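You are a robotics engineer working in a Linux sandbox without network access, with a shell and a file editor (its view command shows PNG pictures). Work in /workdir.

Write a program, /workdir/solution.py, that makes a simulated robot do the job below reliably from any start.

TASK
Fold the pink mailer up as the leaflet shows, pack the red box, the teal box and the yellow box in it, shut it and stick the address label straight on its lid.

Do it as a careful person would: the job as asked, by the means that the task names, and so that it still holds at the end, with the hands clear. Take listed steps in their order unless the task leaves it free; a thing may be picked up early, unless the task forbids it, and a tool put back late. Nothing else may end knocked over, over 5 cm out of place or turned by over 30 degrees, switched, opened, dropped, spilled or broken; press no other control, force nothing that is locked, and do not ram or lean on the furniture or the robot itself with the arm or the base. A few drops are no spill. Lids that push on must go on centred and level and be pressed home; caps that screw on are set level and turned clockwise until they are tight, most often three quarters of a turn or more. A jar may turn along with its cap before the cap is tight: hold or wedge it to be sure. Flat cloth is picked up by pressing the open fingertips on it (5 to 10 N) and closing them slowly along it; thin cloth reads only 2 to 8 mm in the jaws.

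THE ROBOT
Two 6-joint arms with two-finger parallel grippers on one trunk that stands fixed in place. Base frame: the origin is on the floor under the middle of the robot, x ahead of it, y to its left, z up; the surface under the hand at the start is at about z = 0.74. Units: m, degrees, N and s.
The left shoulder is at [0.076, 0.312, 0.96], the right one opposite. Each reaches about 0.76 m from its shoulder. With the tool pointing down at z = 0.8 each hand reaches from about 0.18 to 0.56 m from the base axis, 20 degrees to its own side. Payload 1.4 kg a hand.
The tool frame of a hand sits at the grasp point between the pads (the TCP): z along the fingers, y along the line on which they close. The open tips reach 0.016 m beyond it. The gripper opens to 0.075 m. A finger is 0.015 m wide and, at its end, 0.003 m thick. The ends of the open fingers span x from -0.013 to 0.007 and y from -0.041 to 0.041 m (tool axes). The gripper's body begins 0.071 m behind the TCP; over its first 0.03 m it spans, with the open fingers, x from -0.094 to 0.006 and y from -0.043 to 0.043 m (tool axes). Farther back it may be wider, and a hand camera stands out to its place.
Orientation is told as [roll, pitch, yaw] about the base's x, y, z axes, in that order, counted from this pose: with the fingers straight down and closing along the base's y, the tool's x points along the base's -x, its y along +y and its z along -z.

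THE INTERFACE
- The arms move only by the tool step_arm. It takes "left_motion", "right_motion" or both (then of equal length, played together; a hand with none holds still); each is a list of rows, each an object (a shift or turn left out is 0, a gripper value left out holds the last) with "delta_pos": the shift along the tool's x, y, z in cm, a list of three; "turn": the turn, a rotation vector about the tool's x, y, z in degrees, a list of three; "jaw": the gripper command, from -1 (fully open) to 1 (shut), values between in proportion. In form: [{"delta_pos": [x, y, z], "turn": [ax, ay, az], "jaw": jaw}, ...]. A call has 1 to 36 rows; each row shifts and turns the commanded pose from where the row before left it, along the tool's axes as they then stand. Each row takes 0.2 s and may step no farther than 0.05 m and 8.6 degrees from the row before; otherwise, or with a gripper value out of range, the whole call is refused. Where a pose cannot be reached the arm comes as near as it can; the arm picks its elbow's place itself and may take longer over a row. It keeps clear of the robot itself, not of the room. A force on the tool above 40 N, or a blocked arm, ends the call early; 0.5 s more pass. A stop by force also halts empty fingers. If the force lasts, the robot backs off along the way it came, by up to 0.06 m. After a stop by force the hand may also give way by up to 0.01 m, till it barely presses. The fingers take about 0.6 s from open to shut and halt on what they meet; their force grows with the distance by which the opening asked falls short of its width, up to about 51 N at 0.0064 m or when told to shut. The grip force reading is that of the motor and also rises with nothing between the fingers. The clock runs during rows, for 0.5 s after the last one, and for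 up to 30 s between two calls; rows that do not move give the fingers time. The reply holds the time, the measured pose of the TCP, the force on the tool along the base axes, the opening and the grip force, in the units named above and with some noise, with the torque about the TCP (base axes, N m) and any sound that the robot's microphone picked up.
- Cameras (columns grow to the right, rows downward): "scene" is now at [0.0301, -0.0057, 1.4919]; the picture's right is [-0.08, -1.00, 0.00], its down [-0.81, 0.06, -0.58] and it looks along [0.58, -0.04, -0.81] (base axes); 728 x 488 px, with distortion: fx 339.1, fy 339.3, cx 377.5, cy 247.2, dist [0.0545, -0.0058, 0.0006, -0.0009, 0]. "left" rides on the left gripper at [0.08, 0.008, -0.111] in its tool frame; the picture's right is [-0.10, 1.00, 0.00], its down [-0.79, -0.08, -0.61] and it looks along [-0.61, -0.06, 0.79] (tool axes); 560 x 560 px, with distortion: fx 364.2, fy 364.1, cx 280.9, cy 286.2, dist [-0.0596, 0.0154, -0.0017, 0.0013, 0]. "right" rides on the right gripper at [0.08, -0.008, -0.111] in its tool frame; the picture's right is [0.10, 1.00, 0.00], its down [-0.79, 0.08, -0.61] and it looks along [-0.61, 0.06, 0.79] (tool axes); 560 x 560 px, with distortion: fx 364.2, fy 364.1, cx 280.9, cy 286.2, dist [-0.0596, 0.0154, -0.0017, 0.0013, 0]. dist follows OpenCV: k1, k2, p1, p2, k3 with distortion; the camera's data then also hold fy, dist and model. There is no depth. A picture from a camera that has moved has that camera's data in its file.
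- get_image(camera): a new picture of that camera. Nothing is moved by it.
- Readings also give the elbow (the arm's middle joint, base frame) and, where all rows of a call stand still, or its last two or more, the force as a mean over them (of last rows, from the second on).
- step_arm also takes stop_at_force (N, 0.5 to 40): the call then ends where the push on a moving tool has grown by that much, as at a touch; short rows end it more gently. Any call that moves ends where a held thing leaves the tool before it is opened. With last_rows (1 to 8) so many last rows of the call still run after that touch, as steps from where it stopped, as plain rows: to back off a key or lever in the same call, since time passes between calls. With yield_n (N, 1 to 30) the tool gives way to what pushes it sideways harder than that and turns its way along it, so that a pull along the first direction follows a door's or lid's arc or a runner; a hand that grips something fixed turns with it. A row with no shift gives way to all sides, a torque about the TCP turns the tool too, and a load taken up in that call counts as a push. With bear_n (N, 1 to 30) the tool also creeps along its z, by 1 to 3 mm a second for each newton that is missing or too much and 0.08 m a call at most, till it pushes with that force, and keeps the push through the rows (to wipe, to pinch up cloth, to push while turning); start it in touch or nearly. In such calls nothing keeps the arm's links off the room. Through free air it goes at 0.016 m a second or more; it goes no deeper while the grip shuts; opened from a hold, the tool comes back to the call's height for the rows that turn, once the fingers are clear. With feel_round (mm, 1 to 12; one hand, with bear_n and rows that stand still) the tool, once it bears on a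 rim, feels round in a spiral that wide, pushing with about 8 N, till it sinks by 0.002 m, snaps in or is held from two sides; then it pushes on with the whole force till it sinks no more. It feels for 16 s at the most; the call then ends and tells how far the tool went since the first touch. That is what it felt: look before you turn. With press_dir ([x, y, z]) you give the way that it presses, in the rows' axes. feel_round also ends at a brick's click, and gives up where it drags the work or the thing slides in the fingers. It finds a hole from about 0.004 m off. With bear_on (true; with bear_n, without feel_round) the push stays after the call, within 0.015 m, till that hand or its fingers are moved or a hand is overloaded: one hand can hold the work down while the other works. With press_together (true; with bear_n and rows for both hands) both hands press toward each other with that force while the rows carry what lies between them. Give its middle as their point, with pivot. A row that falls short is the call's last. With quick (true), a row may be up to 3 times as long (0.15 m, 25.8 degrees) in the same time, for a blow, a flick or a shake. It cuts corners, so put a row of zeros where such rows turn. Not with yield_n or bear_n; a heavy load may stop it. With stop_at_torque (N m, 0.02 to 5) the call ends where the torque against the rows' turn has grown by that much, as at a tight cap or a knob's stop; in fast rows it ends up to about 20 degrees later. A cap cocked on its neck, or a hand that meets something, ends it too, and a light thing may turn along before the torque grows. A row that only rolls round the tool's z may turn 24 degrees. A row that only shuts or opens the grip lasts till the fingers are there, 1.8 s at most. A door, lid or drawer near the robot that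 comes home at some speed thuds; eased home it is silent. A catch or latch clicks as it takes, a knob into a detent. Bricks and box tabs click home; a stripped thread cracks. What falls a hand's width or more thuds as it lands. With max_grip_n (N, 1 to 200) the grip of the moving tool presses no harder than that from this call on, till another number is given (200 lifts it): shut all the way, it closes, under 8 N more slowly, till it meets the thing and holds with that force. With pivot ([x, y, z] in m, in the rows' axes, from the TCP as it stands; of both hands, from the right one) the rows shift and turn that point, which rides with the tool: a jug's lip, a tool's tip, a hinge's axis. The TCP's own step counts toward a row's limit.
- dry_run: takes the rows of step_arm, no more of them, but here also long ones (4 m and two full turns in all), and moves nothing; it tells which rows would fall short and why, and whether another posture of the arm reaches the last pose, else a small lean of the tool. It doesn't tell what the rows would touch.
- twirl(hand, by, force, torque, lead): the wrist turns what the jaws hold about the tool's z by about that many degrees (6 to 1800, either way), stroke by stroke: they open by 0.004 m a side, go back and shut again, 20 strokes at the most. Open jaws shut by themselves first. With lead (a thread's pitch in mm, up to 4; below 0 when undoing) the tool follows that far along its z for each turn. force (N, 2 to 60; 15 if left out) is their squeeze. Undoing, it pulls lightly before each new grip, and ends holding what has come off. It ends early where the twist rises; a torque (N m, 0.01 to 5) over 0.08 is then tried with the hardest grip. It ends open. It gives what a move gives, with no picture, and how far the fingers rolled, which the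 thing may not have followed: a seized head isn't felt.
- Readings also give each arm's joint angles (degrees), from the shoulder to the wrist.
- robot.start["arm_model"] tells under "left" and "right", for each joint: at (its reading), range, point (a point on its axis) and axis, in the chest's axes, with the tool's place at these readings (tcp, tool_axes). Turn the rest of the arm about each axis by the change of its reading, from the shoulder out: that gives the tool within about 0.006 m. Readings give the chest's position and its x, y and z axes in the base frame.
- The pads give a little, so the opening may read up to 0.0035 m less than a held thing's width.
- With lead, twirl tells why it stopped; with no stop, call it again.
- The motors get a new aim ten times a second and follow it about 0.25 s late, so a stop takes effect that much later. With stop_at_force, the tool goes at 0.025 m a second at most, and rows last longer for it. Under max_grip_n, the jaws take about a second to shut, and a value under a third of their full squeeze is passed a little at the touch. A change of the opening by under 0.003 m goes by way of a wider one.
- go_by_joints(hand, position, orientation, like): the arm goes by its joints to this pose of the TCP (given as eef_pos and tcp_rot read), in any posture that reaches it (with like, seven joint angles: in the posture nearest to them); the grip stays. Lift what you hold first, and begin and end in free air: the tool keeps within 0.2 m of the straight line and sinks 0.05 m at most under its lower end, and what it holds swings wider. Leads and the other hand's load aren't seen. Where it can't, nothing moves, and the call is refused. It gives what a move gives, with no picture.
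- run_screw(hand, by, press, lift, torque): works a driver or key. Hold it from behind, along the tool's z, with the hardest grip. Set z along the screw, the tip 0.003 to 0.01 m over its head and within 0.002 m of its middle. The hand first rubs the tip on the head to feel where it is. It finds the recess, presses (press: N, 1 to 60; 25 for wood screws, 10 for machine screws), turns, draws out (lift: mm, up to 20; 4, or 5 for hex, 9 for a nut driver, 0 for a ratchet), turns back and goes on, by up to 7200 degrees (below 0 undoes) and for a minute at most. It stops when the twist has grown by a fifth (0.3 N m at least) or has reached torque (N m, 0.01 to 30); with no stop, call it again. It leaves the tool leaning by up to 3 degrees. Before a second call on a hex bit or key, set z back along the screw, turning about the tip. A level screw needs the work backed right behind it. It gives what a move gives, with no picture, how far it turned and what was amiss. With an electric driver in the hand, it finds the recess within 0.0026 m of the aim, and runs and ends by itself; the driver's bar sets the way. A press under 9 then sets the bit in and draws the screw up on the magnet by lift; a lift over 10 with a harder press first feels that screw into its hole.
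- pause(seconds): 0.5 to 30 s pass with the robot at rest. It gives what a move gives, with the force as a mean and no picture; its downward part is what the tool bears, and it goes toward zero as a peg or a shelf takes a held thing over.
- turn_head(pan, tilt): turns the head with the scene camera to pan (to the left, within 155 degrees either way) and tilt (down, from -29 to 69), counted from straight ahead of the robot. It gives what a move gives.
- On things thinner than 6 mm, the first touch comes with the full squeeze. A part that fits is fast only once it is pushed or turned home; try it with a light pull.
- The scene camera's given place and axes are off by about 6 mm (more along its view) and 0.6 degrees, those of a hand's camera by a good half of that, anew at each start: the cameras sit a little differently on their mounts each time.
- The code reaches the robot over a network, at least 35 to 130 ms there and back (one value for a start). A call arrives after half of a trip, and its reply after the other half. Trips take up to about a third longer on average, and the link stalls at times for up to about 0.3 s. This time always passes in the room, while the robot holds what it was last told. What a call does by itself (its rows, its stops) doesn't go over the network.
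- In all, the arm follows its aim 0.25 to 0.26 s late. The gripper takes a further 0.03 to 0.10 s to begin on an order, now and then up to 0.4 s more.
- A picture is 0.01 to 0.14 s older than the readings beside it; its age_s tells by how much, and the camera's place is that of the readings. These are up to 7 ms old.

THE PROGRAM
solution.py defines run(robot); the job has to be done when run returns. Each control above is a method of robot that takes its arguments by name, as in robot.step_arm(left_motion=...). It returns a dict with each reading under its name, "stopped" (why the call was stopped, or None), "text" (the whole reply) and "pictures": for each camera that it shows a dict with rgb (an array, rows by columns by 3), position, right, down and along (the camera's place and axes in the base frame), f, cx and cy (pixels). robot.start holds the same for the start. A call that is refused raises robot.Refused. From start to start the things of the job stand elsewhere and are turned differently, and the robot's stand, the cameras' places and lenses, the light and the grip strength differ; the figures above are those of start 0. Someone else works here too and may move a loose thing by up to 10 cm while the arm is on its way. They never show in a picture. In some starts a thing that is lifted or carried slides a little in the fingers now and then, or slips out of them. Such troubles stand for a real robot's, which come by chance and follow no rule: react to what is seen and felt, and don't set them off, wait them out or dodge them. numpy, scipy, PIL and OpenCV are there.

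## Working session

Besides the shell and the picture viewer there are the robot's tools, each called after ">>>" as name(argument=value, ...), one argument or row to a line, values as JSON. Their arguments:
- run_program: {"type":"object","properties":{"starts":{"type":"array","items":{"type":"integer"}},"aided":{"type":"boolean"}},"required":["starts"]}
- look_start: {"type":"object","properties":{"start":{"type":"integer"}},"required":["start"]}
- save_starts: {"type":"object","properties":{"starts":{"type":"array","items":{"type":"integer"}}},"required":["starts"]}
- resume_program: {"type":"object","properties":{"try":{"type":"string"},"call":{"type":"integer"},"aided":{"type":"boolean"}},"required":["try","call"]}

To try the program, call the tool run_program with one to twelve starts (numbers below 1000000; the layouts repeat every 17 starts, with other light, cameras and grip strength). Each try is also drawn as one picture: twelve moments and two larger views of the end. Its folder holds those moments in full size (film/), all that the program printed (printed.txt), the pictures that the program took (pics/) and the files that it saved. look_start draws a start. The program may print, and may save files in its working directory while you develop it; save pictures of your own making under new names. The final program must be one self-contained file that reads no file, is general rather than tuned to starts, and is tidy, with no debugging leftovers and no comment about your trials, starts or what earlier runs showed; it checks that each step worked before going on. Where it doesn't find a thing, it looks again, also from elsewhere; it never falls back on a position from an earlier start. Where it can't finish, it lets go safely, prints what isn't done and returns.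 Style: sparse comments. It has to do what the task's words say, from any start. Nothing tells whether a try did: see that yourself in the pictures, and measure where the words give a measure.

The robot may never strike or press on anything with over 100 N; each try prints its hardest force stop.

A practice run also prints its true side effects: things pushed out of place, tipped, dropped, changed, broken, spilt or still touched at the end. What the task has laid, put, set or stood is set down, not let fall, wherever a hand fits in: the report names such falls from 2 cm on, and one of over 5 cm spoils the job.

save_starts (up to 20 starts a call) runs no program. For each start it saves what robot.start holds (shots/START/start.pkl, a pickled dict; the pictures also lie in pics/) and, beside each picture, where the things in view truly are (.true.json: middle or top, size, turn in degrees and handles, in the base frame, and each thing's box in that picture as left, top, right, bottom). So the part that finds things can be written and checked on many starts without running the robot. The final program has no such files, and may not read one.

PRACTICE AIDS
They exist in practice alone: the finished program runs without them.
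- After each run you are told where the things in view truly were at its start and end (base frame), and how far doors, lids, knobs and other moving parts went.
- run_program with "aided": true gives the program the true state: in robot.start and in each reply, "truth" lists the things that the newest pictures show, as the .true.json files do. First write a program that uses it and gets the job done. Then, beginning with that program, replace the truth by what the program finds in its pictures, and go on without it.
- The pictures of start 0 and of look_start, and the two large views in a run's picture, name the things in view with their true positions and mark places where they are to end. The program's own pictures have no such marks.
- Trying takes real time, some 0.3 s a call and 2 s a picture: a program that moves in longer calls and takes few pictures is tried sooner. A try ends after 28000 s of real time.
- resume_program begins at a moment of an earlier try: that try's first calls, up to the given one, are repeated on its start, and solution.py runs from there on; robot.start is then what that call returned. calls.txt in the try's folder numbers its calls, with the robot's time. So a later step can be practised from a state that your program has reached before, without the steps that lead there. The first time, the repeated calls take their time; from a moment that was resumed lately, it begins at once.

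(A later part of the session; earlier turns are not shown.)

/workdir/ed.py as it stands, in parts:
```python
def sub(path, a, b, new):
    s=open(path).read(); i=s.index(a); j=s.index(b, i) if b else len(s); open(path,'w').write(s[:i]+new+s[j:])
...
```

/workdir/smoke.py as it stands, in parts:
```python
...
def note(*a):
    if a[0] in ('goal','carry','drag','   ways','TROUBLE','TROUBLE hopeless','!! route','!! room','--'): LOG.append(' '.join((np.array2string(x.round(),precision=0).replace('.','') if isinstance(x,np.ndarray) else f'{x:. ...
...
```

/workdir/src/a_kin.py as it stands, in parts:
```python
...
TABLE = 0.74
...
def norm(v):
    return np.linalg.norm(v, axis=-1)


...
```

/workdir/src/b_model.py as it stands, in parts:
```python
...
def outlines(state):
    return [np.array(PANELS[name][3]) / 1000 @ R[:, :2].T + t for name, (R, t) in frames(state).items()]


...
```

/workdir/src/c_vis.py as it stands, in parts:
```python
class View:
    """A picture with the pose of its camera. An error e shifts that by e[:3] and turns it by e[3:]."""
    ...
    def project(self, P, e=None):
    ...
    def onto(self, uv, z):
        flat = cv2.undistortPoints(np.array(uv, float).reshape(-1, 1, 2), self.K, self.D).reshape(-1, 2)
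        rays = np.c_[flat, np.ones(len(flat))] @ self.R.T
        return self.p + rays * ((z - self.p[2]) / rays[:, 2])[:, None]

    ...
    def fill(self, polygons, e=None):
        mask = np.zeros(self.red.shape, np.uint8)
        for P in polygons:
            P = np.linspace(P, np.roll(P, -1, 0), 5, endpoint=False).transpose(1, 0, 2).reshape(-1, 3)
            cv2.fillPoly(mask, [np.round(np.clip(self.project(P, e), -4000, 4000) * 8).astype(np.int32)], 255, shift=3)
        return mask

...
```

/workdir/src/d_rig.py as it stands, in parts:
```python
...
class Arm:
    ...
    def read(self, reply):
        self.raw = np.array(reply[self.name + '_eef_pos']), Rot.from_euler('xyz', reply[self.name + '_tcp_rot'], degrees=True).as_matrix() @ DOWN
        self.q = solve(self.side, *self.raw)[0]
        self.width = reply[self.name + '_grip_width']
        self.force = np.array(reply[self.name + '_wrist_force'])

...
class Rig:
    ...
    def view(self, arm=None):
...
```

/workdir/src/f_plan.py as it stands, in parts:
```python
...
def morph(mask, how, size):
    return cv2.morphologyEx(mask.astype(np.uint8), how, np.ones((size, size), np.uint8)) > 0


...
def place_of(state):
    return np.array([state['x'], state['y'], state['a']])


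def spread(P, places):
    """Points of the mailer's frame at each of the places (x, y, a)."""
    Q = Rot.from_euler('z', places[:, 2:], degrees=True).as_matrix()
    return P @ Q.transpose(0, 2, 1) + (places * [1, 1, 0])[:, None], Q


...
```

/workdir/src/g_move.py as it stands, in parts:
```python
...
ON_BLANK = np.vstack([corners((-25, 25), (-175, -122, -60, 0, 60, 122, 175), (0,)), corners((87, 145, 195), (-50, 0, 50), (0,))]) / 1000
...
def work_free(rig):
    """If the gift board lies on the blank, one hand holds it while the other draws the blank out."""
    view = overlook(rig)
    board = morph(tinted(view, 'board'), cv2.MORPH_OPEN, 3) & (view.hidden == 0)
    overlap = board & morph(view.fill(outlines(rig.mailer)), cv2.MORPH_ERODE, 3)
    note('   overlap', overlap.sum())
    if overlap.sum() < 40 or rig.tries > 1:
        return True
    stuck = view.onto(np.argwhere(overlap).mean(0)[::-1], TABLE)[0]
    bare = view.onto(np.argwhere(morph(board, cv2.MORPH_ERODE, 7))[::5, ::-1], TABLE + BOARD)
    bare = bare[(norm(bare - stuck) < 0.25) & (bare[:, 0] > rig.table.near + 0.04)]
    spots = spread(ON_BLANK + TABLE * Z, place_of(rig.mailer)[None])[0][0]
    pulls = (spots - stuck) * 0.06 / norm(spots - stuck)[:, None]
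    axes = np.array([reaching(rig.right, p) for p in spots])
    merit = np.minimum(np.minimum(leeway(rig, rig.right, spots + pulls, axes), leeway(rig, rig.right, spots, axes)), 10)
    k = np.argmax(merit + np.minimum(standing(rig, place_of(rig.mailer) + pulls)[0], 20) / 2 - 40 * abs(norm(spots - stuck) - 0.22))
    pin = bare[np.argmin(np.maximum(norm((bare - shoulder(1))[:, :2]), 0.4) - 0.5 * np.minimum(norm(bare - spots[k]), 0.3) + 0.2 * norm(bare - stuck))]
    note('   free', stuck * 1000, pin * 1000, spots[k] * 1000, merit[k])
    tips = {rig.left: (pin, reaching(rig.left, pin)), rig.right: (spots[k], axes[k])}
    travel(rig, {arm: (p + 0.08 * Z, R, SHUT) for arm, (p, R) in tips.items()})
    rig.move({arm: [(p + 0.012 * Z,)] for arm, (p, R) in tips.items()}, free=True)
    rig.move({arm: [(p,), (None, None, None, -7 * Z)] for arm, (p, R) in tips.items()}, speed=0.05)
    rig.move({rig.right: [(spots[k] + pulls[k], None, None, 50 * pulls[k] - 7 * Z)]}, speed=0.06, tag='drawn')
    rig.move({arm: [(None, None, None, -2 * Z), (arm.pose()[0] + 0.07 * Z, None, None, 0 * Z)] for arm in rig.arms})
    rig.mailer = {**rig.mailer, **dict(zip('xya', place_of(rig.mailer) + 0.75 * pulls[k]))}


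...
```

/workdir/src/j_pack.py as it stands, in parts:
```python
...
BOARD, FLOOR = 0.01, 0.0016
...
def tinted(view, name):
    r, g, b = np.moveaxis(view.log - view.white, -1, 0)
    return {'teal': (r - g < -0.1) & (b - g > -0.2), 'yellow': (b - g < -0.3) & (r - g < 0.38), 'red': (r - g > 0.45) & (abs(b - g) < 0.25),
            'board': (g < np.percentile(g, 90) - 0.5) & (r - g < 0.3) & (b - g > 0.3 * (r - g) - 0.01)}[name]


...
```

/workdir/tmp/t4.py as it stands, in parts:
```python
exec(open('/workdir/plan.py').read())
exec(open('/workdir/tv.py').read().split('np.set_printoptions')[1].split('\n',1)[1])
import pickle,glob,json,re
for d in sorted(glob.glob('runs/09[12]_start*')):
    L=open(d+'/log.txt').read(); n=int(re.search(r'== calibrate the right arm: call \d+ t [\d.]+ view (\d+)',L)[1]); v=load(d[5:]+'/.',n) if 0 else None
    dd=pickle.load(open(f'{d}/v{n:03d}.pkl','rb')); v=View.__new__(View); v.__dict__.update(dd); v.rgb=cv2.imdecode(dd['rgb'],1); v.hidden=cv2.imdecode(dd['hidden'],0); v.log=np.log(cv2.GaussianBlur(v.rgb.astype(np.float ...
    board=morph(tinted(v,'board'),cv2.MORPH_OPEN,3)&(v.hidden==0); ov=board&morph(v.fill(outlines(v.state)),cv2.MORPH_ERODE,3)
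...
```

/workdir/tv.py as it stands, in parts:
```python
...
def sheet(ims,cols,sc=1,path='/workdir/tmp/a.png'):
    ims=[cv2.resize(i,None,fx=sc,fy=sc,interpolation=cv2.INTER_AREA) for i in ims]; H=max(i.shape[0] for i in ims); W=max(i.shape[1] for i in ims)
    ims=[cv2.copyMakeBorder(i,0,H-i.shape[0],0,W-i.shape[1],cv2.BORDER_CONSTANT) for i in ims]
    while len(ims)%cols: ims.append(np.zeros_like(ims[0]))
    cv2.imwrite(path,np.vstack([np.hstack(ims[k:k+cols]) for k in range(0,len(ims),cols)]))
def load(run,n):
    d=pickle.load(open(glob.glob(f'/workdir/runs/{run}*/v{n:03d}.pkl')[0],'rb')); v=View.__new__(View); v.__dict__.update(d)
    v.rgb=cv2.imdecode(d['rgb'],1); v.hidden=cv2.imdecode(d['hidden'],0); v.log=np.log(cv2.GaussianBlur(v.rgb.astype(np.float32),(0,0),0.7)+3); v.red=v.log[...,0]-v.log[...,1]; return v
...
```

```bash
cd /workdir && cat src/f_plan.py
```

```text
class Table:
    """What stands round the mailer: the table's near edge, and the distance to low, middling and tall things."""

    def __init__(self, near, things):
        self.near = near
        things = [*things, (0.125, GRID[..., 0] < 0.17)]
        self.maps = [(height, cv2.distanceTransform((~mask).astype(np.uint8), cv2.DIST_L2, 5) * CELL) for height, mask in things]

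    def clearance(self, P, skip=0):
        i, j = (np.clip((P[..., k] - GRID[0, 0, k]) / CELL + 0.5, 0, GRID.shape[k] - 1).astype(int) for k in (0, 1))
        z = P[..., 2] - TABLE
        return np.min([np.maximum(away[i, j], z - height) for height, away in self.maps[skip:]], 0)


def morph(mask, how, size):
    return cv2.morphologyEx(mask.astype(np.uint8), how, np.ones((size, size), np.uint8)) > 0


def survey(view, state):
    """Coloured things are low, dark ones middling (the label juts out from one), and printed ones at the back tall."""
    uv = view.project(GRID)
    mailer = morph(view.fill(outlines(state)), cv2.MORPH_DILATE, 13).astype(np.uint8)
    seen = view.open_at(uv) & (view.sample(mailer, uv) == 0)
    colour = cv2.GaussianBlur(view.sample(view.log, uv), (0, 0), 0.7) - table_colour(view)
    r, g, b = np.moveaxis(colour, -1, 0)
    x = GRID[..., 0]
    strip = (x[:, 0] > 0.15) & (x[:, 0] < 0.33), abs(GRID[0, :, 1] + 0.1) < 0.3
    step = np.where(seen[2:] & seen[:-2], g[2:] - g[:-2], 0)[strip[0][1:-1]][:, strip[1]]
    edges = np.flatnonzero((step > 0.15).mean(1) > 0.2)
    near = x[strip[0], 0][edges.max()] if len(edges) else 0.19
    seen &= x > near + 0.012
    low = morph(seen & ((np.ptp(colour, axis=-1) > 0.24) | (r + b - 2 * g > 0.13) & (g < -0.5)), cv2.MORPH_OPEN, 3)
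    low = morph(low, cv2.MORPH_CLOSE, 7)
    dark = morph(seen & (g < -0.62) & ~low, cv2.MORPH_OPEN, 5)
    lines = view.sample(cv2.morphologyEx(view.log[..., 1], cv2.MORPH_BLACKHAT, np.ones((5, 5), np.uint8)), uv) > 0.07
    lines = morph(lines & seen & (x > 0.6) & ~morph(low | dark, cv2.MORPH_DILATE, 9), cv2.MORPH_CLOSE, 15)
    return Table(near, [(0.04, low), (0.08, dark | np.roll(dark, -6, 0)), (0.3, morph(lines, cv2.MORPH_OPEN, 3))])


LATTICE = np.arange(0.26, 0.55, 0.015), np.arange(-0.36, 0.17, 0.02), np.arange(-180, 180, 10)
PLACES = corners(*LATTICE)
BENCH = (abs(PLACES - [0.38, -0.1, 0]) < [0.095, 0.225, 125]).all(1)


def place_of(state):
    return np.array([state['x'], state['y'], state['a']])


def spread(P, places):
    """Points of the mailer's frame at each of the places (x, y, a)."""
    Q = Rot.from_euler('z', places[:, 2:], degrees=True).as_matrix()
    return P @ Q.transpose(0, 2, 1) + (places * [1, 1, 0])[:, None], Q


def apart(a, b):
    """How far places lie from each other, a degree counting for 2 mm."""
    return np.hypot(norm((a - b)[..., :2]), wrap((a - b)[..., 2]) / 500)


def standing(rig, places):
    """The mm to spare round the mailer at these places, and a measure of how crowded it is there."""
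    gaps = rig.table.clearance(spread(rim({**rig.mailer, **HOME})[0][::3], places)[0]) * 1000
    ledge = (spread(corners((-0.056, 0.056), (-0.09, 0.09), (0,)), places)[0][..., 0].min(1) - rig.table.near + 0.01) * 1000
    return np.minimum(gaps.min(1), ledge), (np.maximum(1 - gaps / 32, 0) ** 3).sum(1) * 4 + np.maximum(5 - ledge, 0) / 3


def leeway(rig, arm, tips, axes, skip=0):
    """The margin of poses of a hand to the arm's limits, the robot's trunk and the things on the table; 10 is ample."""
    margin = arm.room(tips, axes)
    ok = margin > 0
    C, tips = balls(arm.side, tips[ok], axes[ok]), tips[ok]
    ledge = np.where(tips[:, 2] < TABLE + 0.003, tips[:, 0] - rig.table.near - 0.02, 1)
    free = np.min([(rig.table.clearance(C, skip) - RADII).min(-1), off_trunk(C) - 0.008, ledge], 0)
    margin[ok] = np.minimum(margin[ok], 700 * free)
    return margin


class Way:
    """A path for one hand. Along its first `alone` points the other hand is not near."""

    def __init__(self, frame, points, alone=0):
        self.frame, self.points, self.arm, self.alone = frame, points, frame.arm, alone
        self.tips, self.axes = [], []
        for p, R, *_ in frame.path(points, HOME):
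            self.tips.append(p)
            self.axes.append(self.axes[-1] if R is None else R)
        self.tips, self.axes = np.array(self.tips), np.array(self.axes)
        self.wrists = (self.tips - self.axes @ (WRIST + TIP))[alone:]

    def poses(self, places, which=slice(None)):
        tips, Q = spread(self.tips[which], places)
        return tips, Q[:, None] @ self.axes[which]

    def margin(self, places, skip=0):
        margin = self.arm.room(*self.poses(places)).min(1)
        ok = margin > 0
        if ok.any():
            margin[ok] = leeway(self.frame.rig, self.arm, *self.poses(places[ok]), skip).min(1)
        return margin


FACES = [ConvexHull(P).equations for P in hand_parts(0)]


def keeps_off(way, k, state, names):
    """Whether the hand at a point of its way keeps off these panels."""
    P = (surface({**state, **HOME}, names) - way.tips[k]) @ way.axes[k] + TIP
    return min((P @ faces[:, :3].T + faces[:, 3]).max(1).min() for faces in FACES) > 0.005


def spares(way):
    state = {**way.frame.rig.mailer, 'front': 90}
    return keeps_off(way, 1, state, [name for name in NAMES[2:] if 'front' not in name or state[name] > 20])


def grasps(m, hands, places, after=lambda point: []):
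    """For each hand, the way to the first of the places (v, z) on the front wall where it fits."""
    slant = np.cos(np.radians(np.clip(m.rig.mailer['front'] - 20 * m.rig.tries, 40, 90)))
    options = [[Way(m, [(-58 - 34 * slant, v, 100, hand, 0.048 + 0.025 * slant), (-58, v, z, hand), *after((-58, v, z, hand))]) for v, z in places] for hand in hands]
    return [way for ways in options for way in islice(filter(spares, ways), 1)]


def margins(job, places):
    """job: ways for the working hand, then (if any) for the holding hand. Gives the margin of each pair at each place."""
    work = np.array([way.margin(places) for way in job[0]]).T[:, :, None]
    if len(job) == 1:
        return work
    score = np.minimum(work, np.array([way.margin(places) for way in job[1]]).T[:, None])
    left = unit(90 - places[:, 2])
    for (i, a), (j, b) in product(enumerate(job[0]), enumerate(job[1])):
        spans = a.wrists[:, None] - b.wrists
        crossed = (left @ spans.reshape(-1, 3).T * a.arm.side).min(1) + 0.05
        score[:, i, j] = np.minimum(score[:, i, j], crossed * 500) if a.arm is not b.arm else -99
        ok = score[:, i, j] > 0
        if ok.any():
            nearest = np.unravel_index(np.argsort(norm(spans), None)[:8:2], spans.shape[:2])
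            A, B = (balls(way.arm.side, *way.poses(places[ok], k + way.alone)) for way, k in zip((a, b), nearest))
            score[ok, i, j] = np.minimum(score[ok, i, j], (between(A, B, -3).min(1) - 0.015) * 800)
    return score


def slides(rig, toll):
    """For each of the places, how hard it is to slide the mailer there, and the place before it on the way."""
    index = np.arange(len(PLACES)).reshape([len(axis) for axis in LATTICE])
    a, b = np.hstack([[index.ravel(), np.roll(index, step, (0, 1, 2)).ravel()] for step in product((-1, 0, 1), repeat=3) if any(step)])
    length = apart(PLACES[a], PLACES[b])
    graph = coo_matrix((length * (toll[a] + toll[b]) / 2 + 1000 * (length > 0.05), (a, b)))
    return dijkstra(graph, indices=apart(PLACES, place_of(rig.mailer)).argmin(), return_predecessors=True)


def best_path(rig, jobs, spots):
    """Places from here to one that suits the first job and, as far as may be, those after it, and that is easy to get to."""
    spare, crowding = standing(rig, PLACES)
    P = spread(spots, PLACES)[0]
    far = np.array([(norm((P - shoulder(side))[..., :2]) + (P[..., 0] < 0.27)).min(1) for side in SIDES])
    awkward = far.max(0) > 0.52 if len(spots) > 1 else (far.min(0) > 0.47) | (abs(PLACES[:, 2]) > 130)
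    cost, before = slides(rig, 1 + crowding + 6 * awkward)
    k = np.flatnonzero(BENCH & (spare > -2))
    if not len(k):
        raise Trouble('there is no room to work on the mailer')
    merit = lambda places: np.minimum(margins(jobs[0], places).max((1, 2)), standing(rig, places)[0] / 2 + 3)
    margin = merit(PLACES[k])
    ok = margin >= min(margin.max() - 2, 4)
    k, score = k[ok], np.interp(margin[ok], [0, 7, 14], [0, 16, 22])
    for job in jobs[1:]:
        score = score + 0.5 * np.clip(margins(job, PLACES[k]).max((1, 2)), 0, 10)
    nodes = [k[np.argmax(score + 0.1 * np.minimum(spare[k], 25) - 22 * cost[k] + rig.whim(len(k)))]]
    while before[nodes[-1]] >= 0:
        nodes.append(before[nodes[-1]])
    path = np.array([place_of(rig.mailer), *PLACES[nodes[-2::-1] or nodes]])
    nearby = path[-1] + corners((0, -0.007, 0.007), (0, -0.009, 0.009), (0, -4, 4))
    path[-1] = nearby[np.argmax(np.minimum(merit(nearby), 10))]
    path[:, 2] = np.unwrap(path[:, 2], period=360)
    for _ in range(2):
        path[1:-1] = (path[:-2] + 2 * path[1:-1] + path[2:]) / 4
    s = np.r_[0, np.cumsum(apart(path[1:], path[:-1]) + 1e-6)]
    return np.array([np.interp(np.linspace(0, s[-1], 25), s, column) for column in path.T]).T


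def route(rig, arm, goal, R, width):
    """The shortest of some paths for the tip that keeps the hand clear of the mailer, the things and the other hand."""
    other = rig.other(arm)
    arm.point = other.point = TIP
    start, R0 = arm.aim()
    card, by = cKDTree(surface(rig.mailer)), turn_of(R0.T @ R)
    rolls = solve(arm.side, np.array([start, goal]), np.array([R0, R]))[0][:, 5]
    if abs(by[2] + arm.side * (rolls[1] - rolls[0])) > 180:
        by = by * (1 - 360 / norm(by))
    radii = RADII + np.r_[np.zeros(len(RADII) - 3), width / 2, width / 2, max(width / 2, arm.load + 0.005)]
    others = balls(other.side, *other.aim())
    middle = np.array([rig.mailer['x'], rig.mailer['y'], TABLE])
    up = lambda p, z: np.array([*p[:2], max(p[2], TABLE + z)])
    vias = [[]] + [[up(start, z), up(goal, z)] for z in (0.09, 0.15, 0.2, 0.27)]
    for via in (middle + r * unit(a) + z * Z for a in range(0, 360, 30) for r, z in ((0.14, 0.12), (0.23, 0.15))):
        vias += [[via], [up(start, 0.11), via, up(goal, 0.11)]]
    best = (np.inf,)
    for via in vias:
        points = np.array([start, *via, goal])
        s = np.r_[0, np.cumsum(norm(np.diff(points, axis=0)) + 1e-4)]
        if s[-1] > best[0]:
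            continue
        t = np.linspace(0, s[-1], 30)
        tips = np.array([np.interp(t, s, p) for p in points.T]).T
        axes = R0 @ Rot.from_rotvec(t[:, None] / s[-1] * by, degrees=True).as_matrix()
        C = balls(arm.side, tips, axes)
        free = (np.min([card.query(C)[0], rig.table.clearance(C), C[..., 2] - TABLE], 0) - radii).min(1)
        free = np.min([free, between(C, others) - 0.015, off_trunk(C)], 0)
        need = np.minimum(0.025, np.minimum(free[0] + 0.25 * t, free[-1] + 0.25 * t[::-1]))
        cost = s[-1] + 40 * (need - free).max() + 0.05 * max(0, 3 - arm.room(tips, axes)[1:-1].min())
        if cost < best[0]:
            best = (cost, points, s, (need - free).max()); k = (need - free).argmax(); F = np.array([card.query(C[k])[0], rig.table.clearance(C[k]), C[k, :, 2] - TABLE]) - radii; dbg = (k, len(via), np.array(np.unravel_index(F.argmin(), F.shape)), F.min() * 1000, free[k] * 1000, free[0] * 1000, free[-1] * 1000)
    _, points, s, lack = best
    if lack > 0.01: note('!! route', arm.name, *dbg, lack * 1000)
    stops = np.union1d(s[1:], [s[-1] / 2] if norm(by) > 150 else [])
    return [(np.array([np.interp(k, s, p) for p in points.T]), R0 @ turn(by, k / s[-1])) for k in stops]


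def travel(rig, goals):
    """goals: arm -> (place of the tip, axes, opening), the last two None if they stay."""
    paths = {}
    for arm, (p, R, opening, *_) in goals.items():
        opening = arm.opening if opening is None else opening
        first, *rest = route(rig, arm, p, arm.aim()[1] if R is None else R, max(opening, arm.width))
        paths[arm] = [(*first, opening, 0 * Z), *rest]
    rig.move(paths, speed=0.2, spin=38, free=True)


def park(rig, *arms):
    homes = {rig.left: (np.array([0.23, 0.33, 0.96]), tool(0), None), rig.right: (np.array([0.2, -0.47, 0.96]), tool(-25), None)}
    goals = {arm: homes[arm] for arm in arms if norm(arm.aim()[0] - homes[arm][0]) > 0.02}
    if goals:
        travel(rig, goals)


def withdraw(rig):
    """Lets go of the card and draws both hands back from where they are."""
    for arm in rig.arms:
        p, R = arm.pose()
        loose = (p, R, None if arm.load else min(arm.width + 0.012, OPEN), 0 * Z)
        if p[2] < TABLE + 0.2:
            with suppress(Stop):
                rig.move({arm: [loose, loose, loose, (p - 0.04 * R @ Z + 0.04 * Z,)]}, speed=0.06, free=True, max_grip_n=200)
    for arm in rig.arms * 2:
        with suppress(Stop):
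            park(rig, arm)
```

```bash
cd /workdir && cat > tmp/t5.py <<'E'
exec(open('/workdir/tv.py').read())
import re
ims=[]
for d in sorted(glob.glob('runs/092_start*')):
    s=int(d.split('start')[1])
    if s not in (1,6,10,4,12,7): continue
    L=open(d+'/log.txt').read(); n=int(re.search(r'== calibrate the right arm: call \d+ t [\d.]+ view (\d+)',L)[1]); v=load(d[5:]+'/',n) if 0 else None
    dd=pickle.load(open(f'{d}/v{n:03d}.pkl','rb')); v=View.__new__(View); v.__dict__.update(dd); v.rgb=cv2.imdecode(dd['rgb'],1); v.hidden=cv2.imdecode(dd['hidden'],0); v.log=np.log(cv2.GaussianBlur(v.rgb.astype(np.float32),(0,0),0.7)+3); v.red=v.log[...,0]-v.log[...,1]
    board=morph(tinted(v,'board'),cv2.MORPH_OPEN,3)&(v.hidden==0); ov=board&morph(v.fill(outlines(v.state)),cv2.MORPH_ERODE,3)
    im=v.rgb[:,:,::-1].copy(); cs,_=cv2.findContours(board.astype(np.uint8),cv2.RETR_LIST,cv2.CHAIN_APPROX_NONE); cv2.drawContours(im,cs,-1,(0,255,0),1); im[ov]=(0,0,255)
    cv2.putText(im,str(s),(150,110),0,1,(0,0,0),2)
    ims.append(im[80:420,100:600])
sheet(ims,3,1)
E
python tmp/t5.py
```

```text
(no output)
```

View /workdir/tmp/a.png

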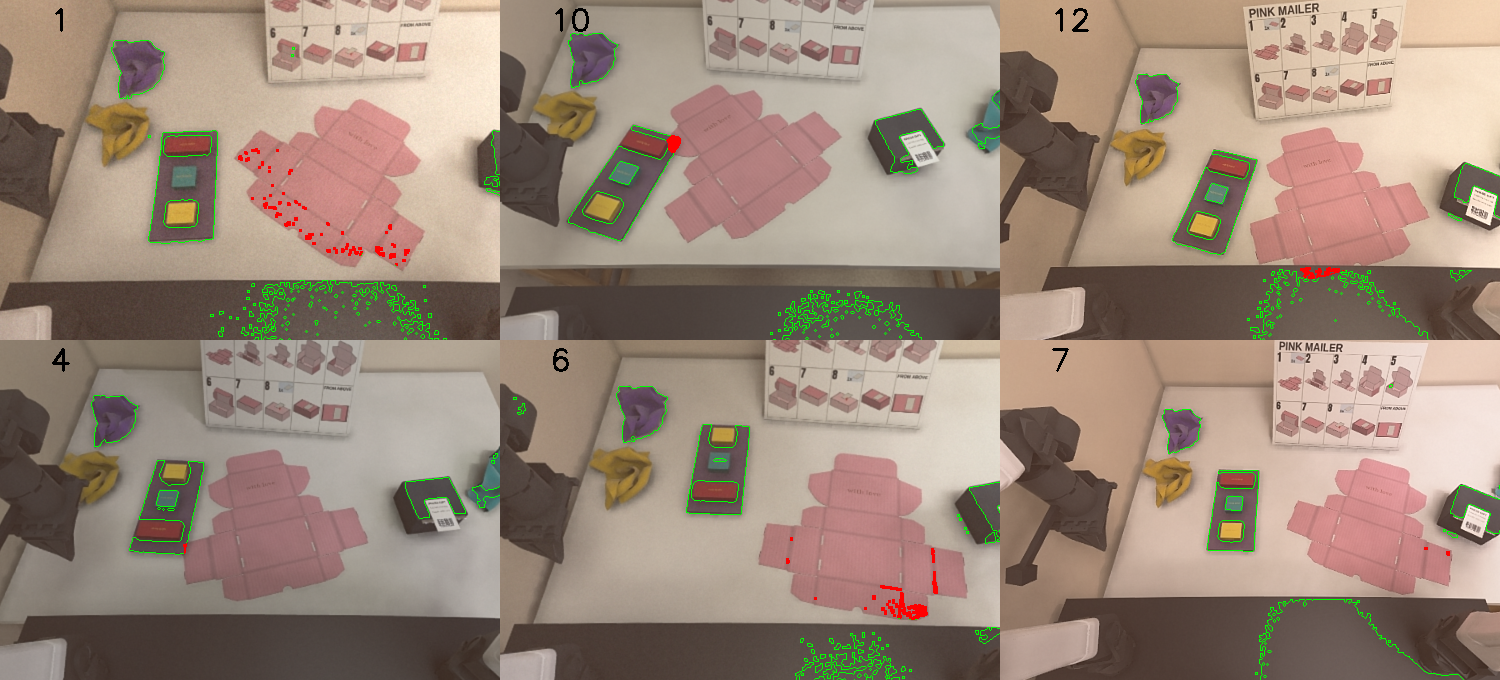

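```bash
cd /workdir && cat > tmp/t5.py <<'E'
exec(open('/workdir/tv.py').read())
import re
for d in sorted(glob.glob('runs/09[12]_start*')):
    s=int(d.split('start')[1])
    L=open(d+'/log.txt').read(); n=int(re.search(r'== calibrate the right arm: call \d+ t [\d.]+ view (\d+)',L)[1])
    dd=pickle.load(open(f'{d}/v{n:03d}.pkl','rb')); v=View.__new__(View); v.__dict__.update(dd); v.rgb=cv2.imdecode(dd['rgb'],1); v.hidden=cv2.imdecode(dd['hidden'],0); v.log=np.log(cv2.GaussianBlur(v.rgb.astype(np.float32),(0,0),0.7)+3); v.red=v.log[...,0]-v.log[...,1]
    r,g,b=np.moveaxis(v.log-v.white,-1,0); top=np.percentile(g,90)
    blank=morph(v.fill(outlines(v.state)),cv2.MORPH_ERODE,3)
    board=morph(tinted(v,'board'),cv2.MORPH_OPEN,7)&(v.hidden==0)
    t=v.truth; k=[x for x in t if 'board' in x][0]; c=t[k].get('middle',t[k].get('top'))
    uv=v.project(np.array(c)); m=np.zeros_like(v.hidden); cv2.circle(m,tuple(uv.astype(int).tolist()),40,1,-1)
    bm=board&(m>0)
    print(d[5:],'pink',np.percentile((g-top)[blank],[1,10,50]).round(2),np.percentile((r-g)[blank],[1,50]).round(2),'board',np.percentile((g-top)[bm],[50,90,99]).round(2),np.percentile((r-g)[bm],[50,99]).round(2),(board&blank).sum())
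E
python tmp/t5.py; cat src/d_rig.py
```

```text
OPEN, SHUT = 0.075, 0.0


class Arm:
    """Turns true poses of a point of the hand into rows, allowing for the arm's errors and its joints' friction."""

    def __init__(self, name, reply):
        self.name, self.side = name, 1 if name == 'left' else -1
        self.error, self.lag, self.bias, self.point = np.zeros(20), LAG.copy(), np.zeros(6), TIP
        self.read(reply)
        self.opening, self.load = self.width, 0
        self.sync()

    def read(self, reply):
        self.raw = np.array(reply[self.name + '_eef_pos']), Rot.from_euler('xyz', reply[self.name + '_tcp_rot'], degrees=True).as_matrix() @ DOWN
        self.q = solve(self.side, *self.raw)[0]
        self.width = reply[self.name + '_grip_width']
        self.force = np.array(reply[self.name + '_wrist_force'])

    def sync(self):
        """After a stop the commanded pose is not known, and is inferred from where the arm rests."""
        self.want, self.lead, self.push, self.lost = self.q, np.zeros(6), np.zeros(3), True
        self.sent = chain(self.side, self.q - self.bias)[:2]

    def learn(self):
        if self.lost:
            self.sent = chain(self.side, self.q + self.lead * self.lag - self.bias)[:2]
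        else:
            self.bias = np.clip(self.bias + self.q - self.want, -3, 3)
        self.want, self.lost = self.q, False

    def pose(self, q=None):
        p, R = true_pose(self.side, self.q if q is None else q, self.error)
        return p + R @ self.point, R

    def aim(self):
        return self.pose(self.want)

    def room(self, tip, R):
        """Degrees (or mm of stretch) by which the arm stays within its range at these poses of its tip."""
        q, stretch = solve(self.side, tip - R @ TIP - self.error[6:9], R)
        q = q - self.error[:6]
        return np.minimum(np.minimum(q - LOW, HIGH - q).min(-1), stretch + 5)

    def steps(self, path, speed, spin):
        """path: (place, axes, opening, push in N), None for what stays; gives the same for each row."""
        last, out = (*self.aim(), self.opening, self.push), []
        for point in path:
            p0, R0, w0, f0 = last
            p, R, w, f = last = [old if new is None else new for old, new in zip_longest(last, point)]
            by = turn_of(R0.T @ R)
            n = int(max(1, np.ceil(max(norm(p - p0) / speed, norm(by) / spin, norm((f - f0) * [4, 4, 1]) / 50) / 0.2 - 1e-3)))
            out += [(p0 + (p - p0) * k, R0 @ turn(by, k), w0 + (w - w0) * k, f0 + (f - f0) * k) for k in np.arange(1, n + 1) / n]
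        return out

    def give(self, q, push):
        if not push.any():
            return 0
        lever = np.array([self.pose(q + d)[0] for d in 0.1 * np.eye(6)]) - self.pose(q)[0]
        return np.degrees(lever / np.radians(0.1) @ push / STIFF)

    def row(self, p, R, opening, push):
        q = np.clip(true_joints(self.side, p - R @ self.point, R, self.error), LOW + 1, HIGH - 1)
        self.lead = np.clip(self.lead + (q - self.want) / 0.1, -1, 1)
        self.want, self.opening, self.push = q, opening, push
        p, R, _ = chain(self.side, np.clip(q + self.give(q, push) + self.lead * self.lag - self.bias, LOW + 0.5, HIGH - 0.5))
        p0, R0 = self.sent
        shift, by = R0.T @ (p - p0), turn_of(R0.T @ R)
        k = 1 / max(1, norm(shift) / 0.0495, norm(by) / 8.5)
        self.sent = p0 + R0 @ shift * k, R0 @ turn(by, k)
        return {'delta_pos': (shift * k * 100).tolist(), 'turn': (by * k).tolist(), 'jaw': float(np.clip(1 - 2 * opening / OPEN, -1, 1))}

    def parts(self):
        p, R = true_pose(self.side, self.q, self.error)
        j = chain(self.side, self.q)[2]
        return [P @ R.T + p for P in hand_parts(self.width)] + [rod(j[2], j[3], 0.045), rod(j[1] + 0.05 * Z, j[2], 0.042), rod(j[0], j[1], 0.055)]

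    def camera(self, q, mount, error):
        p, R = true_pose(self.side, q, error)
        return p + R @ (mount[0] + error[14:17]), R @ turn(error[17:]) @ mount[1]


class Rig:
    def __init__(self, robot):
        self.robot = robot
        self.left, self.right = self.arms = Arm('left', robot.start), Arm('right', robot.start)
        self.scene_error = np.zeros(6)
        self.mailer = {**dict.fromkeys(NAMES[1:], 0), 'x': 0.4, 'y': -0.1, 'a': 0.0}
        self.table = Table(0.19, [])
        self.clicks, self.whites = 0, {}
        self.loose, self.shapes, self.done, self.carried = set(), [], set(), None
        self.tries, self.chance = 0, np.random.RandomState(0)

    def whim(self, *shape):
        """Noise for choices, so that a step that has failed is done otherwise the next time."""
        return self.chance.uniform(0, 2 * self.tries, shape)

    def expect(self, *shapes):
        """The angles that some creases may have when the mailer is next looked over, the likeliest first."""
        self.shapes = shapes
        self.loose.update(*shapes)

    def fix(self, angles):
        self.mailer.update(angles)
        self.loose -= set(angles)

    def call(self, name, **args):
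        reply = getattr(self.robot, name)(**args)
        for arm in self.arms if name != 'get_image' else ():
            arm.read(reply)
        self.clicks += sum(line.count('click') for line in reply['text'].split('\n') if line.startswith('heard'))
        return reply

    def other(self, arm):
        return self.left if arm is self.right else self.right

    def move(self, paths, speed=0.15, spin=30, wait=0, free=False, point=TIP, **options):
        """paths: arm -> path. With free, the hands end touching nothing, and what they miss their aim by is learnt."""
        for arm in paths:
            arm.point = point
        steps = {arm: arm.steps(path, speed, spin) for arm, path in paths.items()}
        count = max(map(len, steps.values())) + wait
        first = 0
        while first < count:
            rows = {arm.name + '_motion': [arm.row(*s[min(k, len(s) - 1)]) for k in range(first, min(first + 36, count))] for arm, s in steps.items()}
            reply = self.call('step_arm', **rows, **options)
            why, text = reply['stopped'] or '', reply['text']
            short = {name: float(by) for name, by in re.findall(r'(\w+) hand out of reach.*?short by ([\d.]+)', text)}
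            cut = [arm for arm in self.arms if why and (arm in steps or f'({arm.name} hand)' in text) or short.get(arm.name, 0) > 0.012]
            for arm in self.arms:
                arm.lost |= arm.name in short
            for arm in cut:
                arm.sync()
            if cut and 'left the tool' not in why:
                raise Stop(why or 'a pose was out of reach')
            first += max(1, int(re.search(r'in row (\d+)|$', text)[1] or 1)) if cut else 36
        for arm in steps if free else ():
            miss = arm.pose()[0] - arm.aim()[0]
            if norm(miss) > 0.008: note('   miss', arm.name, miss * 1000, arm.force)
            if norm(miss) > 0.012 and arm.force @ miss > 9 * norm(miss) and not arm.lost:
                raise Stop('the hand met something')
            arm.learn()

    def view(self, arm=None):
        name = arm.name if arm else 'scene'
        view = View(self.call('get_image', camera=name)['pictures'][name])
        if arm:
            p, R = arm.raw
            view.mount = R.T @ (view.p - p), R.T @ view.R
            view.p, view.R = arm.camera(arm.q, view.mount, arm.error)
            view.pivot = arm.pose()[0] - view.p
            view.hide(arm.parts()[:7] + self.other(arm).parts())
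        else:
            view.p, view.R = view.moved(self.scene_error)
            view.hide(self.left.parts() + self.right.parts())
        view.white = self.whites.get(name)
        return view


class Frame:
    """One hand at a point of the mailer, or of another thing. Places are in mm; x is turned by `way`, y is mirrored if `flip` is -1."""

    def __init__(self, rig, arm, u=0, v=0, way=0, flip=1, thing=None):
        self.rig, self.arm, self.flip, self.thing = rig, arm, flip, thing
        self.at, self.way = np.array([u, v, 0]) / 1000, turn(Z, way)
        self.mirror = np.array([1, flip, 1])

    def pose(self, m=None):
        m = m or self.thing or self.rig.mailer
        Q = turn(Z, m['a'])
        return np.array([m['x'], m['y'], TABLE + m.get('z', 0)]) + Q @ self.at, Q @ self.way

    def path(self, points, m=None):
        """points: (x, y, z[, hand, as axes or as for tool()[, opening[, push]]]), None for what stays."""
        origin, axes = self.pose(m)
        out = []
        for x, y, z, hand, opening, push in ((*p, None, None, None)[:6] for p in points):
            R = None if hand is None else axes @ (axes_of(hand) * np.outer(self.mirror, self.mirror))
            out.append((origin + axes @ (self.mirror * [x, y, z]) / 1000, R, opening, push and axes @ (self.mirror * push)))
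        return out

    def local(self, p):
        origin, axes = self.pose()
        return (p - origin) @ axes * self.mirror * 1000

    def tip(self):
        return self.local(self.arm.pose()[0])

    def go(self, *points, **options):
        return self.rig.move({self.arm: self.path(points)}, **options)

    def reach(self, point):
        travel(self.rig, {self.arm: self.path([point])[0]})Traceback (most recent call last):
  File "/workdir/tmp/t5.py", line 11, in <module>
    uv=v.project(np.array(c)); m=np.zeros_like(v.hidden); cv2.circle(m,tuple(uv.astype(int).tolist()),40,1,-1)
  File "/workdir/src/c_vis.py", line 25, in project
    C = (np.reshape(P, (-1, 3)) - p) @ R
         ~~~~~~~~~~^^^^^^^^^^^^
    return _wrapfunc(a, 'reshape', shape, order=order)
    return bound(*args, **kwds)
ValueError: cannot reshape array of size 1 into shape (3)
```

```bash
cd /workdir && sed -i "s/c=t\[k\].get('middle',t\[k\].get('top'))/c=[x for x in t[k].values() if isinstance(x,(list,tuple)) and len(x)==3 and 0.7<x[2]<0.8][0]/" tmp/t5.py && python tmp/t5.py; cat dbg.py
```

```text
091_start0 pink [-0.43 -0.38 -0.33] [0.21 0.28] board [-0.8  -0.73 -0.53] [0.16 0.25] 0
091_start1 pink [-0.59 -0.53 -0.47] [0.2  0.27] board [-0.95 -0.58 -0.53] [0.15 0.23] 0
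091_start10 pink [-0.73 -0.43 -0.39] [0.19 0.29] board [-0.82 -0.74 -0.53] [0.17 0.23] 186
091_start13 pink [-0.9  -0.5  -0.39] [0.07 0.28] board [-0.85 -0.74 -0.51] [0.16 0.27] 70
091_start15 pink [-0.5  -0.45 -0.4 ] [0.19 0.27] board [-0.87 -0.72 -0.51] [0.15 0.22] 0
091_start2 pink [-0.55 -0.5  -0.44] [0.2  0.27] board [-0.9  -0.57 -0.51] [0.15 0.26] 0
091_start3 pink [-0.42 -0.38 -0.33] [0.2  0.27] board [-0.8  -0.72 -0.52] [0.15 0.25] 0
091_start4 pink [-0.58 -0.51 -0.41] [0.19 0.27] board [-0.84 -0.74 -0.52] [0.17 0.26] 22
091_start5 pink [-0.46 -0.42 -0.38] [0.19 0.27] board [-0.83 -0.68 -0.51] [0.15 0.22] 0
091_start6 pink [-0.54 -0.5  -0.43] [0.19 0.27] board [-0.89 -0.56 -0.52] [0.15 0.25] 160
091_start7 pink [-0.59 -0.48 -0.39] [0.2  0.27] board [-0.86 -0.76 -0.54] [0.16 0.22] 0
091_start8 pink [-0.45 -0.4  -0.36] [0.19 0.27] board [-0.82 -0.75 -0.52] [0.15 0.24] 0
092_start0 pink [-0.43 -0.38 -0.33] [0.21 0.28] board [-0.8  -0.73 -0.52] [0.16 0.26] 0
092_start1 pink [-0.59 -0.53 -0.46] [0.2  0.27] board [-0.94 -0.58 -0.53] [0.15 0.22] 0
092_start10 pink [-0.75 -0.43 -0.39] [0.19 0.29] board [-0.82 -0.74 -0.53] [0.17 0.22] 182
092_start12 pink [-0.9  -0.53 -0.4 ] [0.06 0.27] board [-0.89 -0.78 -0.51] [0.16 0.22] 27
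092_start16 pink [-0.53 -0.44 -0.37] [0.2  0.27] board [-0.86 -0.75 -0.53] [0.15 0.24] 0
092_start2 pink [-0.55 -0.5  -0.44] [0.2  0.27] board [-0.9  -0.57 -0.51] [0.15 0.27] 0
092_start3 pink [-0.42 -0.38 -0.33] [0.2  0.27] board [-0.8  -0.71 -0.52] [0.15 0.25] 0
092_start4 pink [-0.57 -0.51 -0.41] [0.19 0.27] board [-0.84 -0.74 -0.52] [0.17 0.26] 26
092_start6 pink [-0.54 -0.5  -0.43] [0.19 0.27] board [-0.89 -0.56 -0.52] [0.15 0.25] 136
092_start7 pink [-0.6  -0.48 -0.39] [0.2  0.27] board [-0.86 -0.76 -0.54] [0.16 0.22] 0


import pickle, sys
np.set_printoptions(precision=1, suppress=True, linewidth=250)
TRUTH = {}
SAVED, WAS = {}, {}
LAST = [None]
def fmt(x):
    if isinstance(x, (float, np.floating)): return f'{x:.2f}'.rstrip('0').rstrip('.')
    if isinstance(x, np.ndarray): return '[' + ' '.join(f'{v:.1f}'.replace('-0.0', '0').replace('.0', '') for v in x.ravel()) + ']'
    return str(x)
def note(*a):
    with open('log.txt', 'a') as f: print(*map(fmt, a), file=f)
def short(n): return 'LID' if n == 'lid' else ''.join(w[0] for w in (n[0] + ' ' + n[1:] if n[0] in 'LR' else n).split()).upper()
def angles(): return ' '.join(f"{short(n)}{t['now']:.0f}{'' if t['fresh'] else '?'}" for n, t in sorted(TRUTH.items()) if 'now' in t and abs(t['now']) > 1.5 and t['fresh'] and (short(n) in ('LID', 'TF', 'BW') or abs(t['now'] - 90) > 2.6))
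def mtruth():
    m = TRUTH.get('pink mailer')
    return '' if m is None else f"M{m['centre'][0]*1000:.0f},{m['centre'][1]*1000:.0f},{wrap(m['yaw']+90):.0f}" + (f"/{m['tilt']:.0f}" if m['tilt'] > 0.5 else '')
def goods():
    m = TRUTH.get('pink mailer')
    if not m: return ''
    Q = turn(Z, m['yaw'] + 90)
    if not m['fresh'] and TRUTH.get('lid', {}).get('now', 0) > 85: m = dict(m, centre=TRUTH['lid']['centre'])
    return ' '.join(f"{n[0]}{fmt(((np.array(t['centre']) - [*m['centre'][:2], TABLE]) @ Q * 1000).round())}{wrap(t['yaw'] - m['yaw']):.0f}/{t['tilt']:.0f}{'' if t['fresh'] else '?'}" for n in ('teal box', 'yellow box', 'red box', 'address label') for t in [TRUTH.get(n)] if t)
_call, _move = Rig.call, Rig.move
def call(self, name, **args):
    r = _call(self, name, **args); self.calls = getattr(self, 'calls', 0) + 1; self.clock = r.get('clock', getattr(self, 'clock', 0))
    LAST[0] = r
    for t in TRUTH.values(): t['fresh'] = False
    for t in r.get('truth', []):
        if 'centre' not in t: continue
        was = WAS.setdefault(t['name'], t['centre'])
        if 'mailer' not in t['name'] and norm(np.subtract(was, t['centre'])) > (0.04 if 'cloth' in t['name'] else 0.004) and not (t['name'].split()[0] in GOODS and 'box' in t['name'] and (self.left.load or t['centre'][2] > 0.765 or norm(np.subtract(t['centre'][:2], place_of(self.mailer)[:2])) < 0.15)) and not ('address' in t['name'] and 'shut the lid' in self.done):
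            note('   ** moved', t['name'], np.subtract(t['centre'], was) * 1000); WAS[t['name']] = t['centre']
    for t in r.get('truth', []): TRUTH[t['name'].replace('pink mailer ', '')] = dict(t, fresh=True)
    known = ('clock', 'left_', 'right_', 'chest', 'head pan', 'left joints allow', 'right joints allow', 'stops so far')
    x = [l[:170] for l in r.get('text', '').split('\n') if not l.startswith(known)]
    if name == 'step_arm' and x: note('   >>', x)
    return r
def move(self, paths, speed=0.15, spin=30, tag=None, **k):
    for arm, path in paths.items():
        arm.point = k.get('point', TIP)
        m = min(arm.room(p + R @ (TIP - arm.point), R) for p, R, *_ in arm.steps(path, speed, spin))
        if m < 1: note('!! room', arm.name, round(m), tag)
    ok = _move(self, paths, speed, spin, **k)
    if tag:
        f = Frame(self, None); A = f.pose()[1]
        note(f'{tag:8s}', *[x for arm in list(paths)[:1] for x in (arm.name[0], 'c', f.local(arm.aim()[0]).round(), 'd', ((arm.pose()[0] - arm.aim()[0]) @ A * 1000).round(), 'w', round(arm.width * 1000, 1), 'F', (arm.force @ A).round())], '|', mtruth(), angles())
    return ok
_view = Rig.view
def view(self, arm=None):
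    v = _view(self, arm); self.nview = getattr(self, 'nview', 0) + 1
    d = {k: x for k, x in v.__dict__.items() if k not in ('rgb', 'log', 'red', 'hidden')}
    d.update(rgb=cv2.imencode('.png', v.rgb)[1], hidden=cv2.imencode('.png', v.hidden)[1], state=dict(self.mailer), truth=dict(TRUTH), cam=arm.name if arm else 'scene', hands=[(a.pose(), a.width) for a in self.arms])
    pickle.dump(d, open(f'v{self.nview:03d}.pkl', 'wb')); return v
Rig.call, Rig.move, Rig.view = call, move, view
def mark(rig, name):
    SAVED[rig.clock] = pickle.dumps((name, {k: v.__dict__ if k == 'table' else v for k, v in rig.__dict__.items() if k not in ('robot', 'arms', 'left', 'right')}, [a.__dict__ for a in rig.arms]))
    pickle.dump(SAVED, open('state.pkl', 'wb')); note(f'== {name}: call {rig.calls} t {rig.clock} view {rig.nview}', mtruth(), angles(), goods() if 'pack the teal box' in rig.done else '')
def restore(rig):
    if 'STATE' not in globals(): return None
    st = pickle.loads(STATE); k = min(st, key=lambda t: abs(t - rig.robot.start['clock']))
    if rig.robot.start['clock'] < 0.5: return None
    assert abs(k - rig.robot.start['clock']) < 0.7, (list(st), rig.robot.start['clock'])
    name, d, arms = pickle.loads(st[k]); rig.__dict__.update(d); rig.table = Table.__new__(Table); rig.table.__dict__.update(d['table']); SAVED.update({t: v for t, v in st.items() if t <= k})
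    for a, x in zip(rig.arms, arms): a.lost = False; a.__dict__.update(x)
    note('resumed after', name); return name
```

```bash
cd /workdir && cat > tmp/e4.py <<'E'
from ed import *
sub(G,"    board = morph(tinted(view, 'board'), cv2.MORPH_OPEN, 3)","    spots = spread(ON_BLANK + TABLE * Z, place_of(rig.mailer)[None])[0][0]\n    pulls","""    card = morph(view.fill(outlines(rig.mailer)), cv2.MORPH_ERODE, 3)
    dark = view.log[..., 1] < np.median(view.log[card, 1]) - 0.25
    board = morph(tinted(view, 'board') & dark, cv2.MORPH_OPEN, 5) & (view.hidden == 0)
    stuck, bare = (view.onto(np.r_[np.argwhere(mask), [(999, 0)]][:, ::-1], TABLE + BOARD) for mask in (board & card, morph(board, cv2.MORPH_ERODE, 7)))
    stuck = stuck[stuck[:, 0] > rig.table.near + 0.02]
    note('   overlap', len(stuck))
    if len(stuck) < 40 or rig.tries > 1:
        return True
    stuck = stuck.mean(0)
    bare = bare[(norm(bare - stuck) < 0.25) & (bare[:, 0] > rig.table.near + 0.04)]
""")
E
cat ed.py; python tmp/e4.py; sed -n '/^def work_free/,/^def clamp/p' src/g_move.py | head -20
```

```text
def sub(path, a, b, new):
    s=open(path).read(); i=s.index(a); j=s.index(b, i) if b else len(s); open(path,'w').write(s[:i]+new+s[j:])
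def rep(path, a, b):
    s=open(path).read(); assert s.count(a)==1, (path, a, s.count(a)); open(path,'w').write(s.replace(a,b))
A,B,C,D,E,F,G,H,I,J,K,L,M=sorted(__import__('glob').glob('/workdir/src/*.py'))
def work_free(rig):
    """If the gift board lies on the blank, one hand holds it while the other draws the blank out."""
    view = overlook(rig)
    card = morph(view.fill(outlines(rig.mailer)), cv2.MORPH_ERODE, 3)
    dark = view.log[..., 1] < np.median(view.log[card, 1]) - 0.25
    board = morph(tinted(view, 'board') & dark, cv2.MORPH_OPEN, 5) & (view.hidden == 0)
    stuck, bare = (view.onto(np.r_[np.argwhere(mask), [(999, 0)]][:, ::-1], TABLE + BOARD) for mask in (board & card, morph(board, cv2.MORPH_ERODE, 7)))
    stuck = stuck[stuck[:, 0] > rig.table.near + 0.02]
    note('   overlap', len(stuck))
    if len(stuck) < 40 or rig.tries > 1:
        return True
    stuck = stuck.mean(0)
    bare = bare[(norm(bare - stuck) < 0.25) & (bare[:, 0] > rig.table.near + 0.04)]
    spots = spread(ON_BLANK + TABLE * Z, place_of(rig.mailer)[None])[0][0]
    pulls = (spots - stuck) * 0.06 / norm(spots - stuck)[:, None]
    axes = np.array([reaching(rig.right, p) for p in spots])
    merit = np.minimum(np.minimum(leeway(rig, rig.right, spots + pulls, axes), leeway(rig, rig.right, spots, axes)), 10)
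    k = np.argmax(merit + np.minimum(standing(rig, place_of(rig.mailer) + pulls)[0], 20) / 2 - 40 * abs(norm(spots - stuck) - 0.22))
    pin = bare[np.argmin(np.maximum(norm((bare - shoulder(1))[:, :2]), 0.4) - 0.5 * np.minimum(norm(bare - spots[k]), 0.3) + 0.2 * norm(bare - stuck))]
    note('   free', stuck * 1000, pin * 1000, spots[k] * 1000, merit[k])
```

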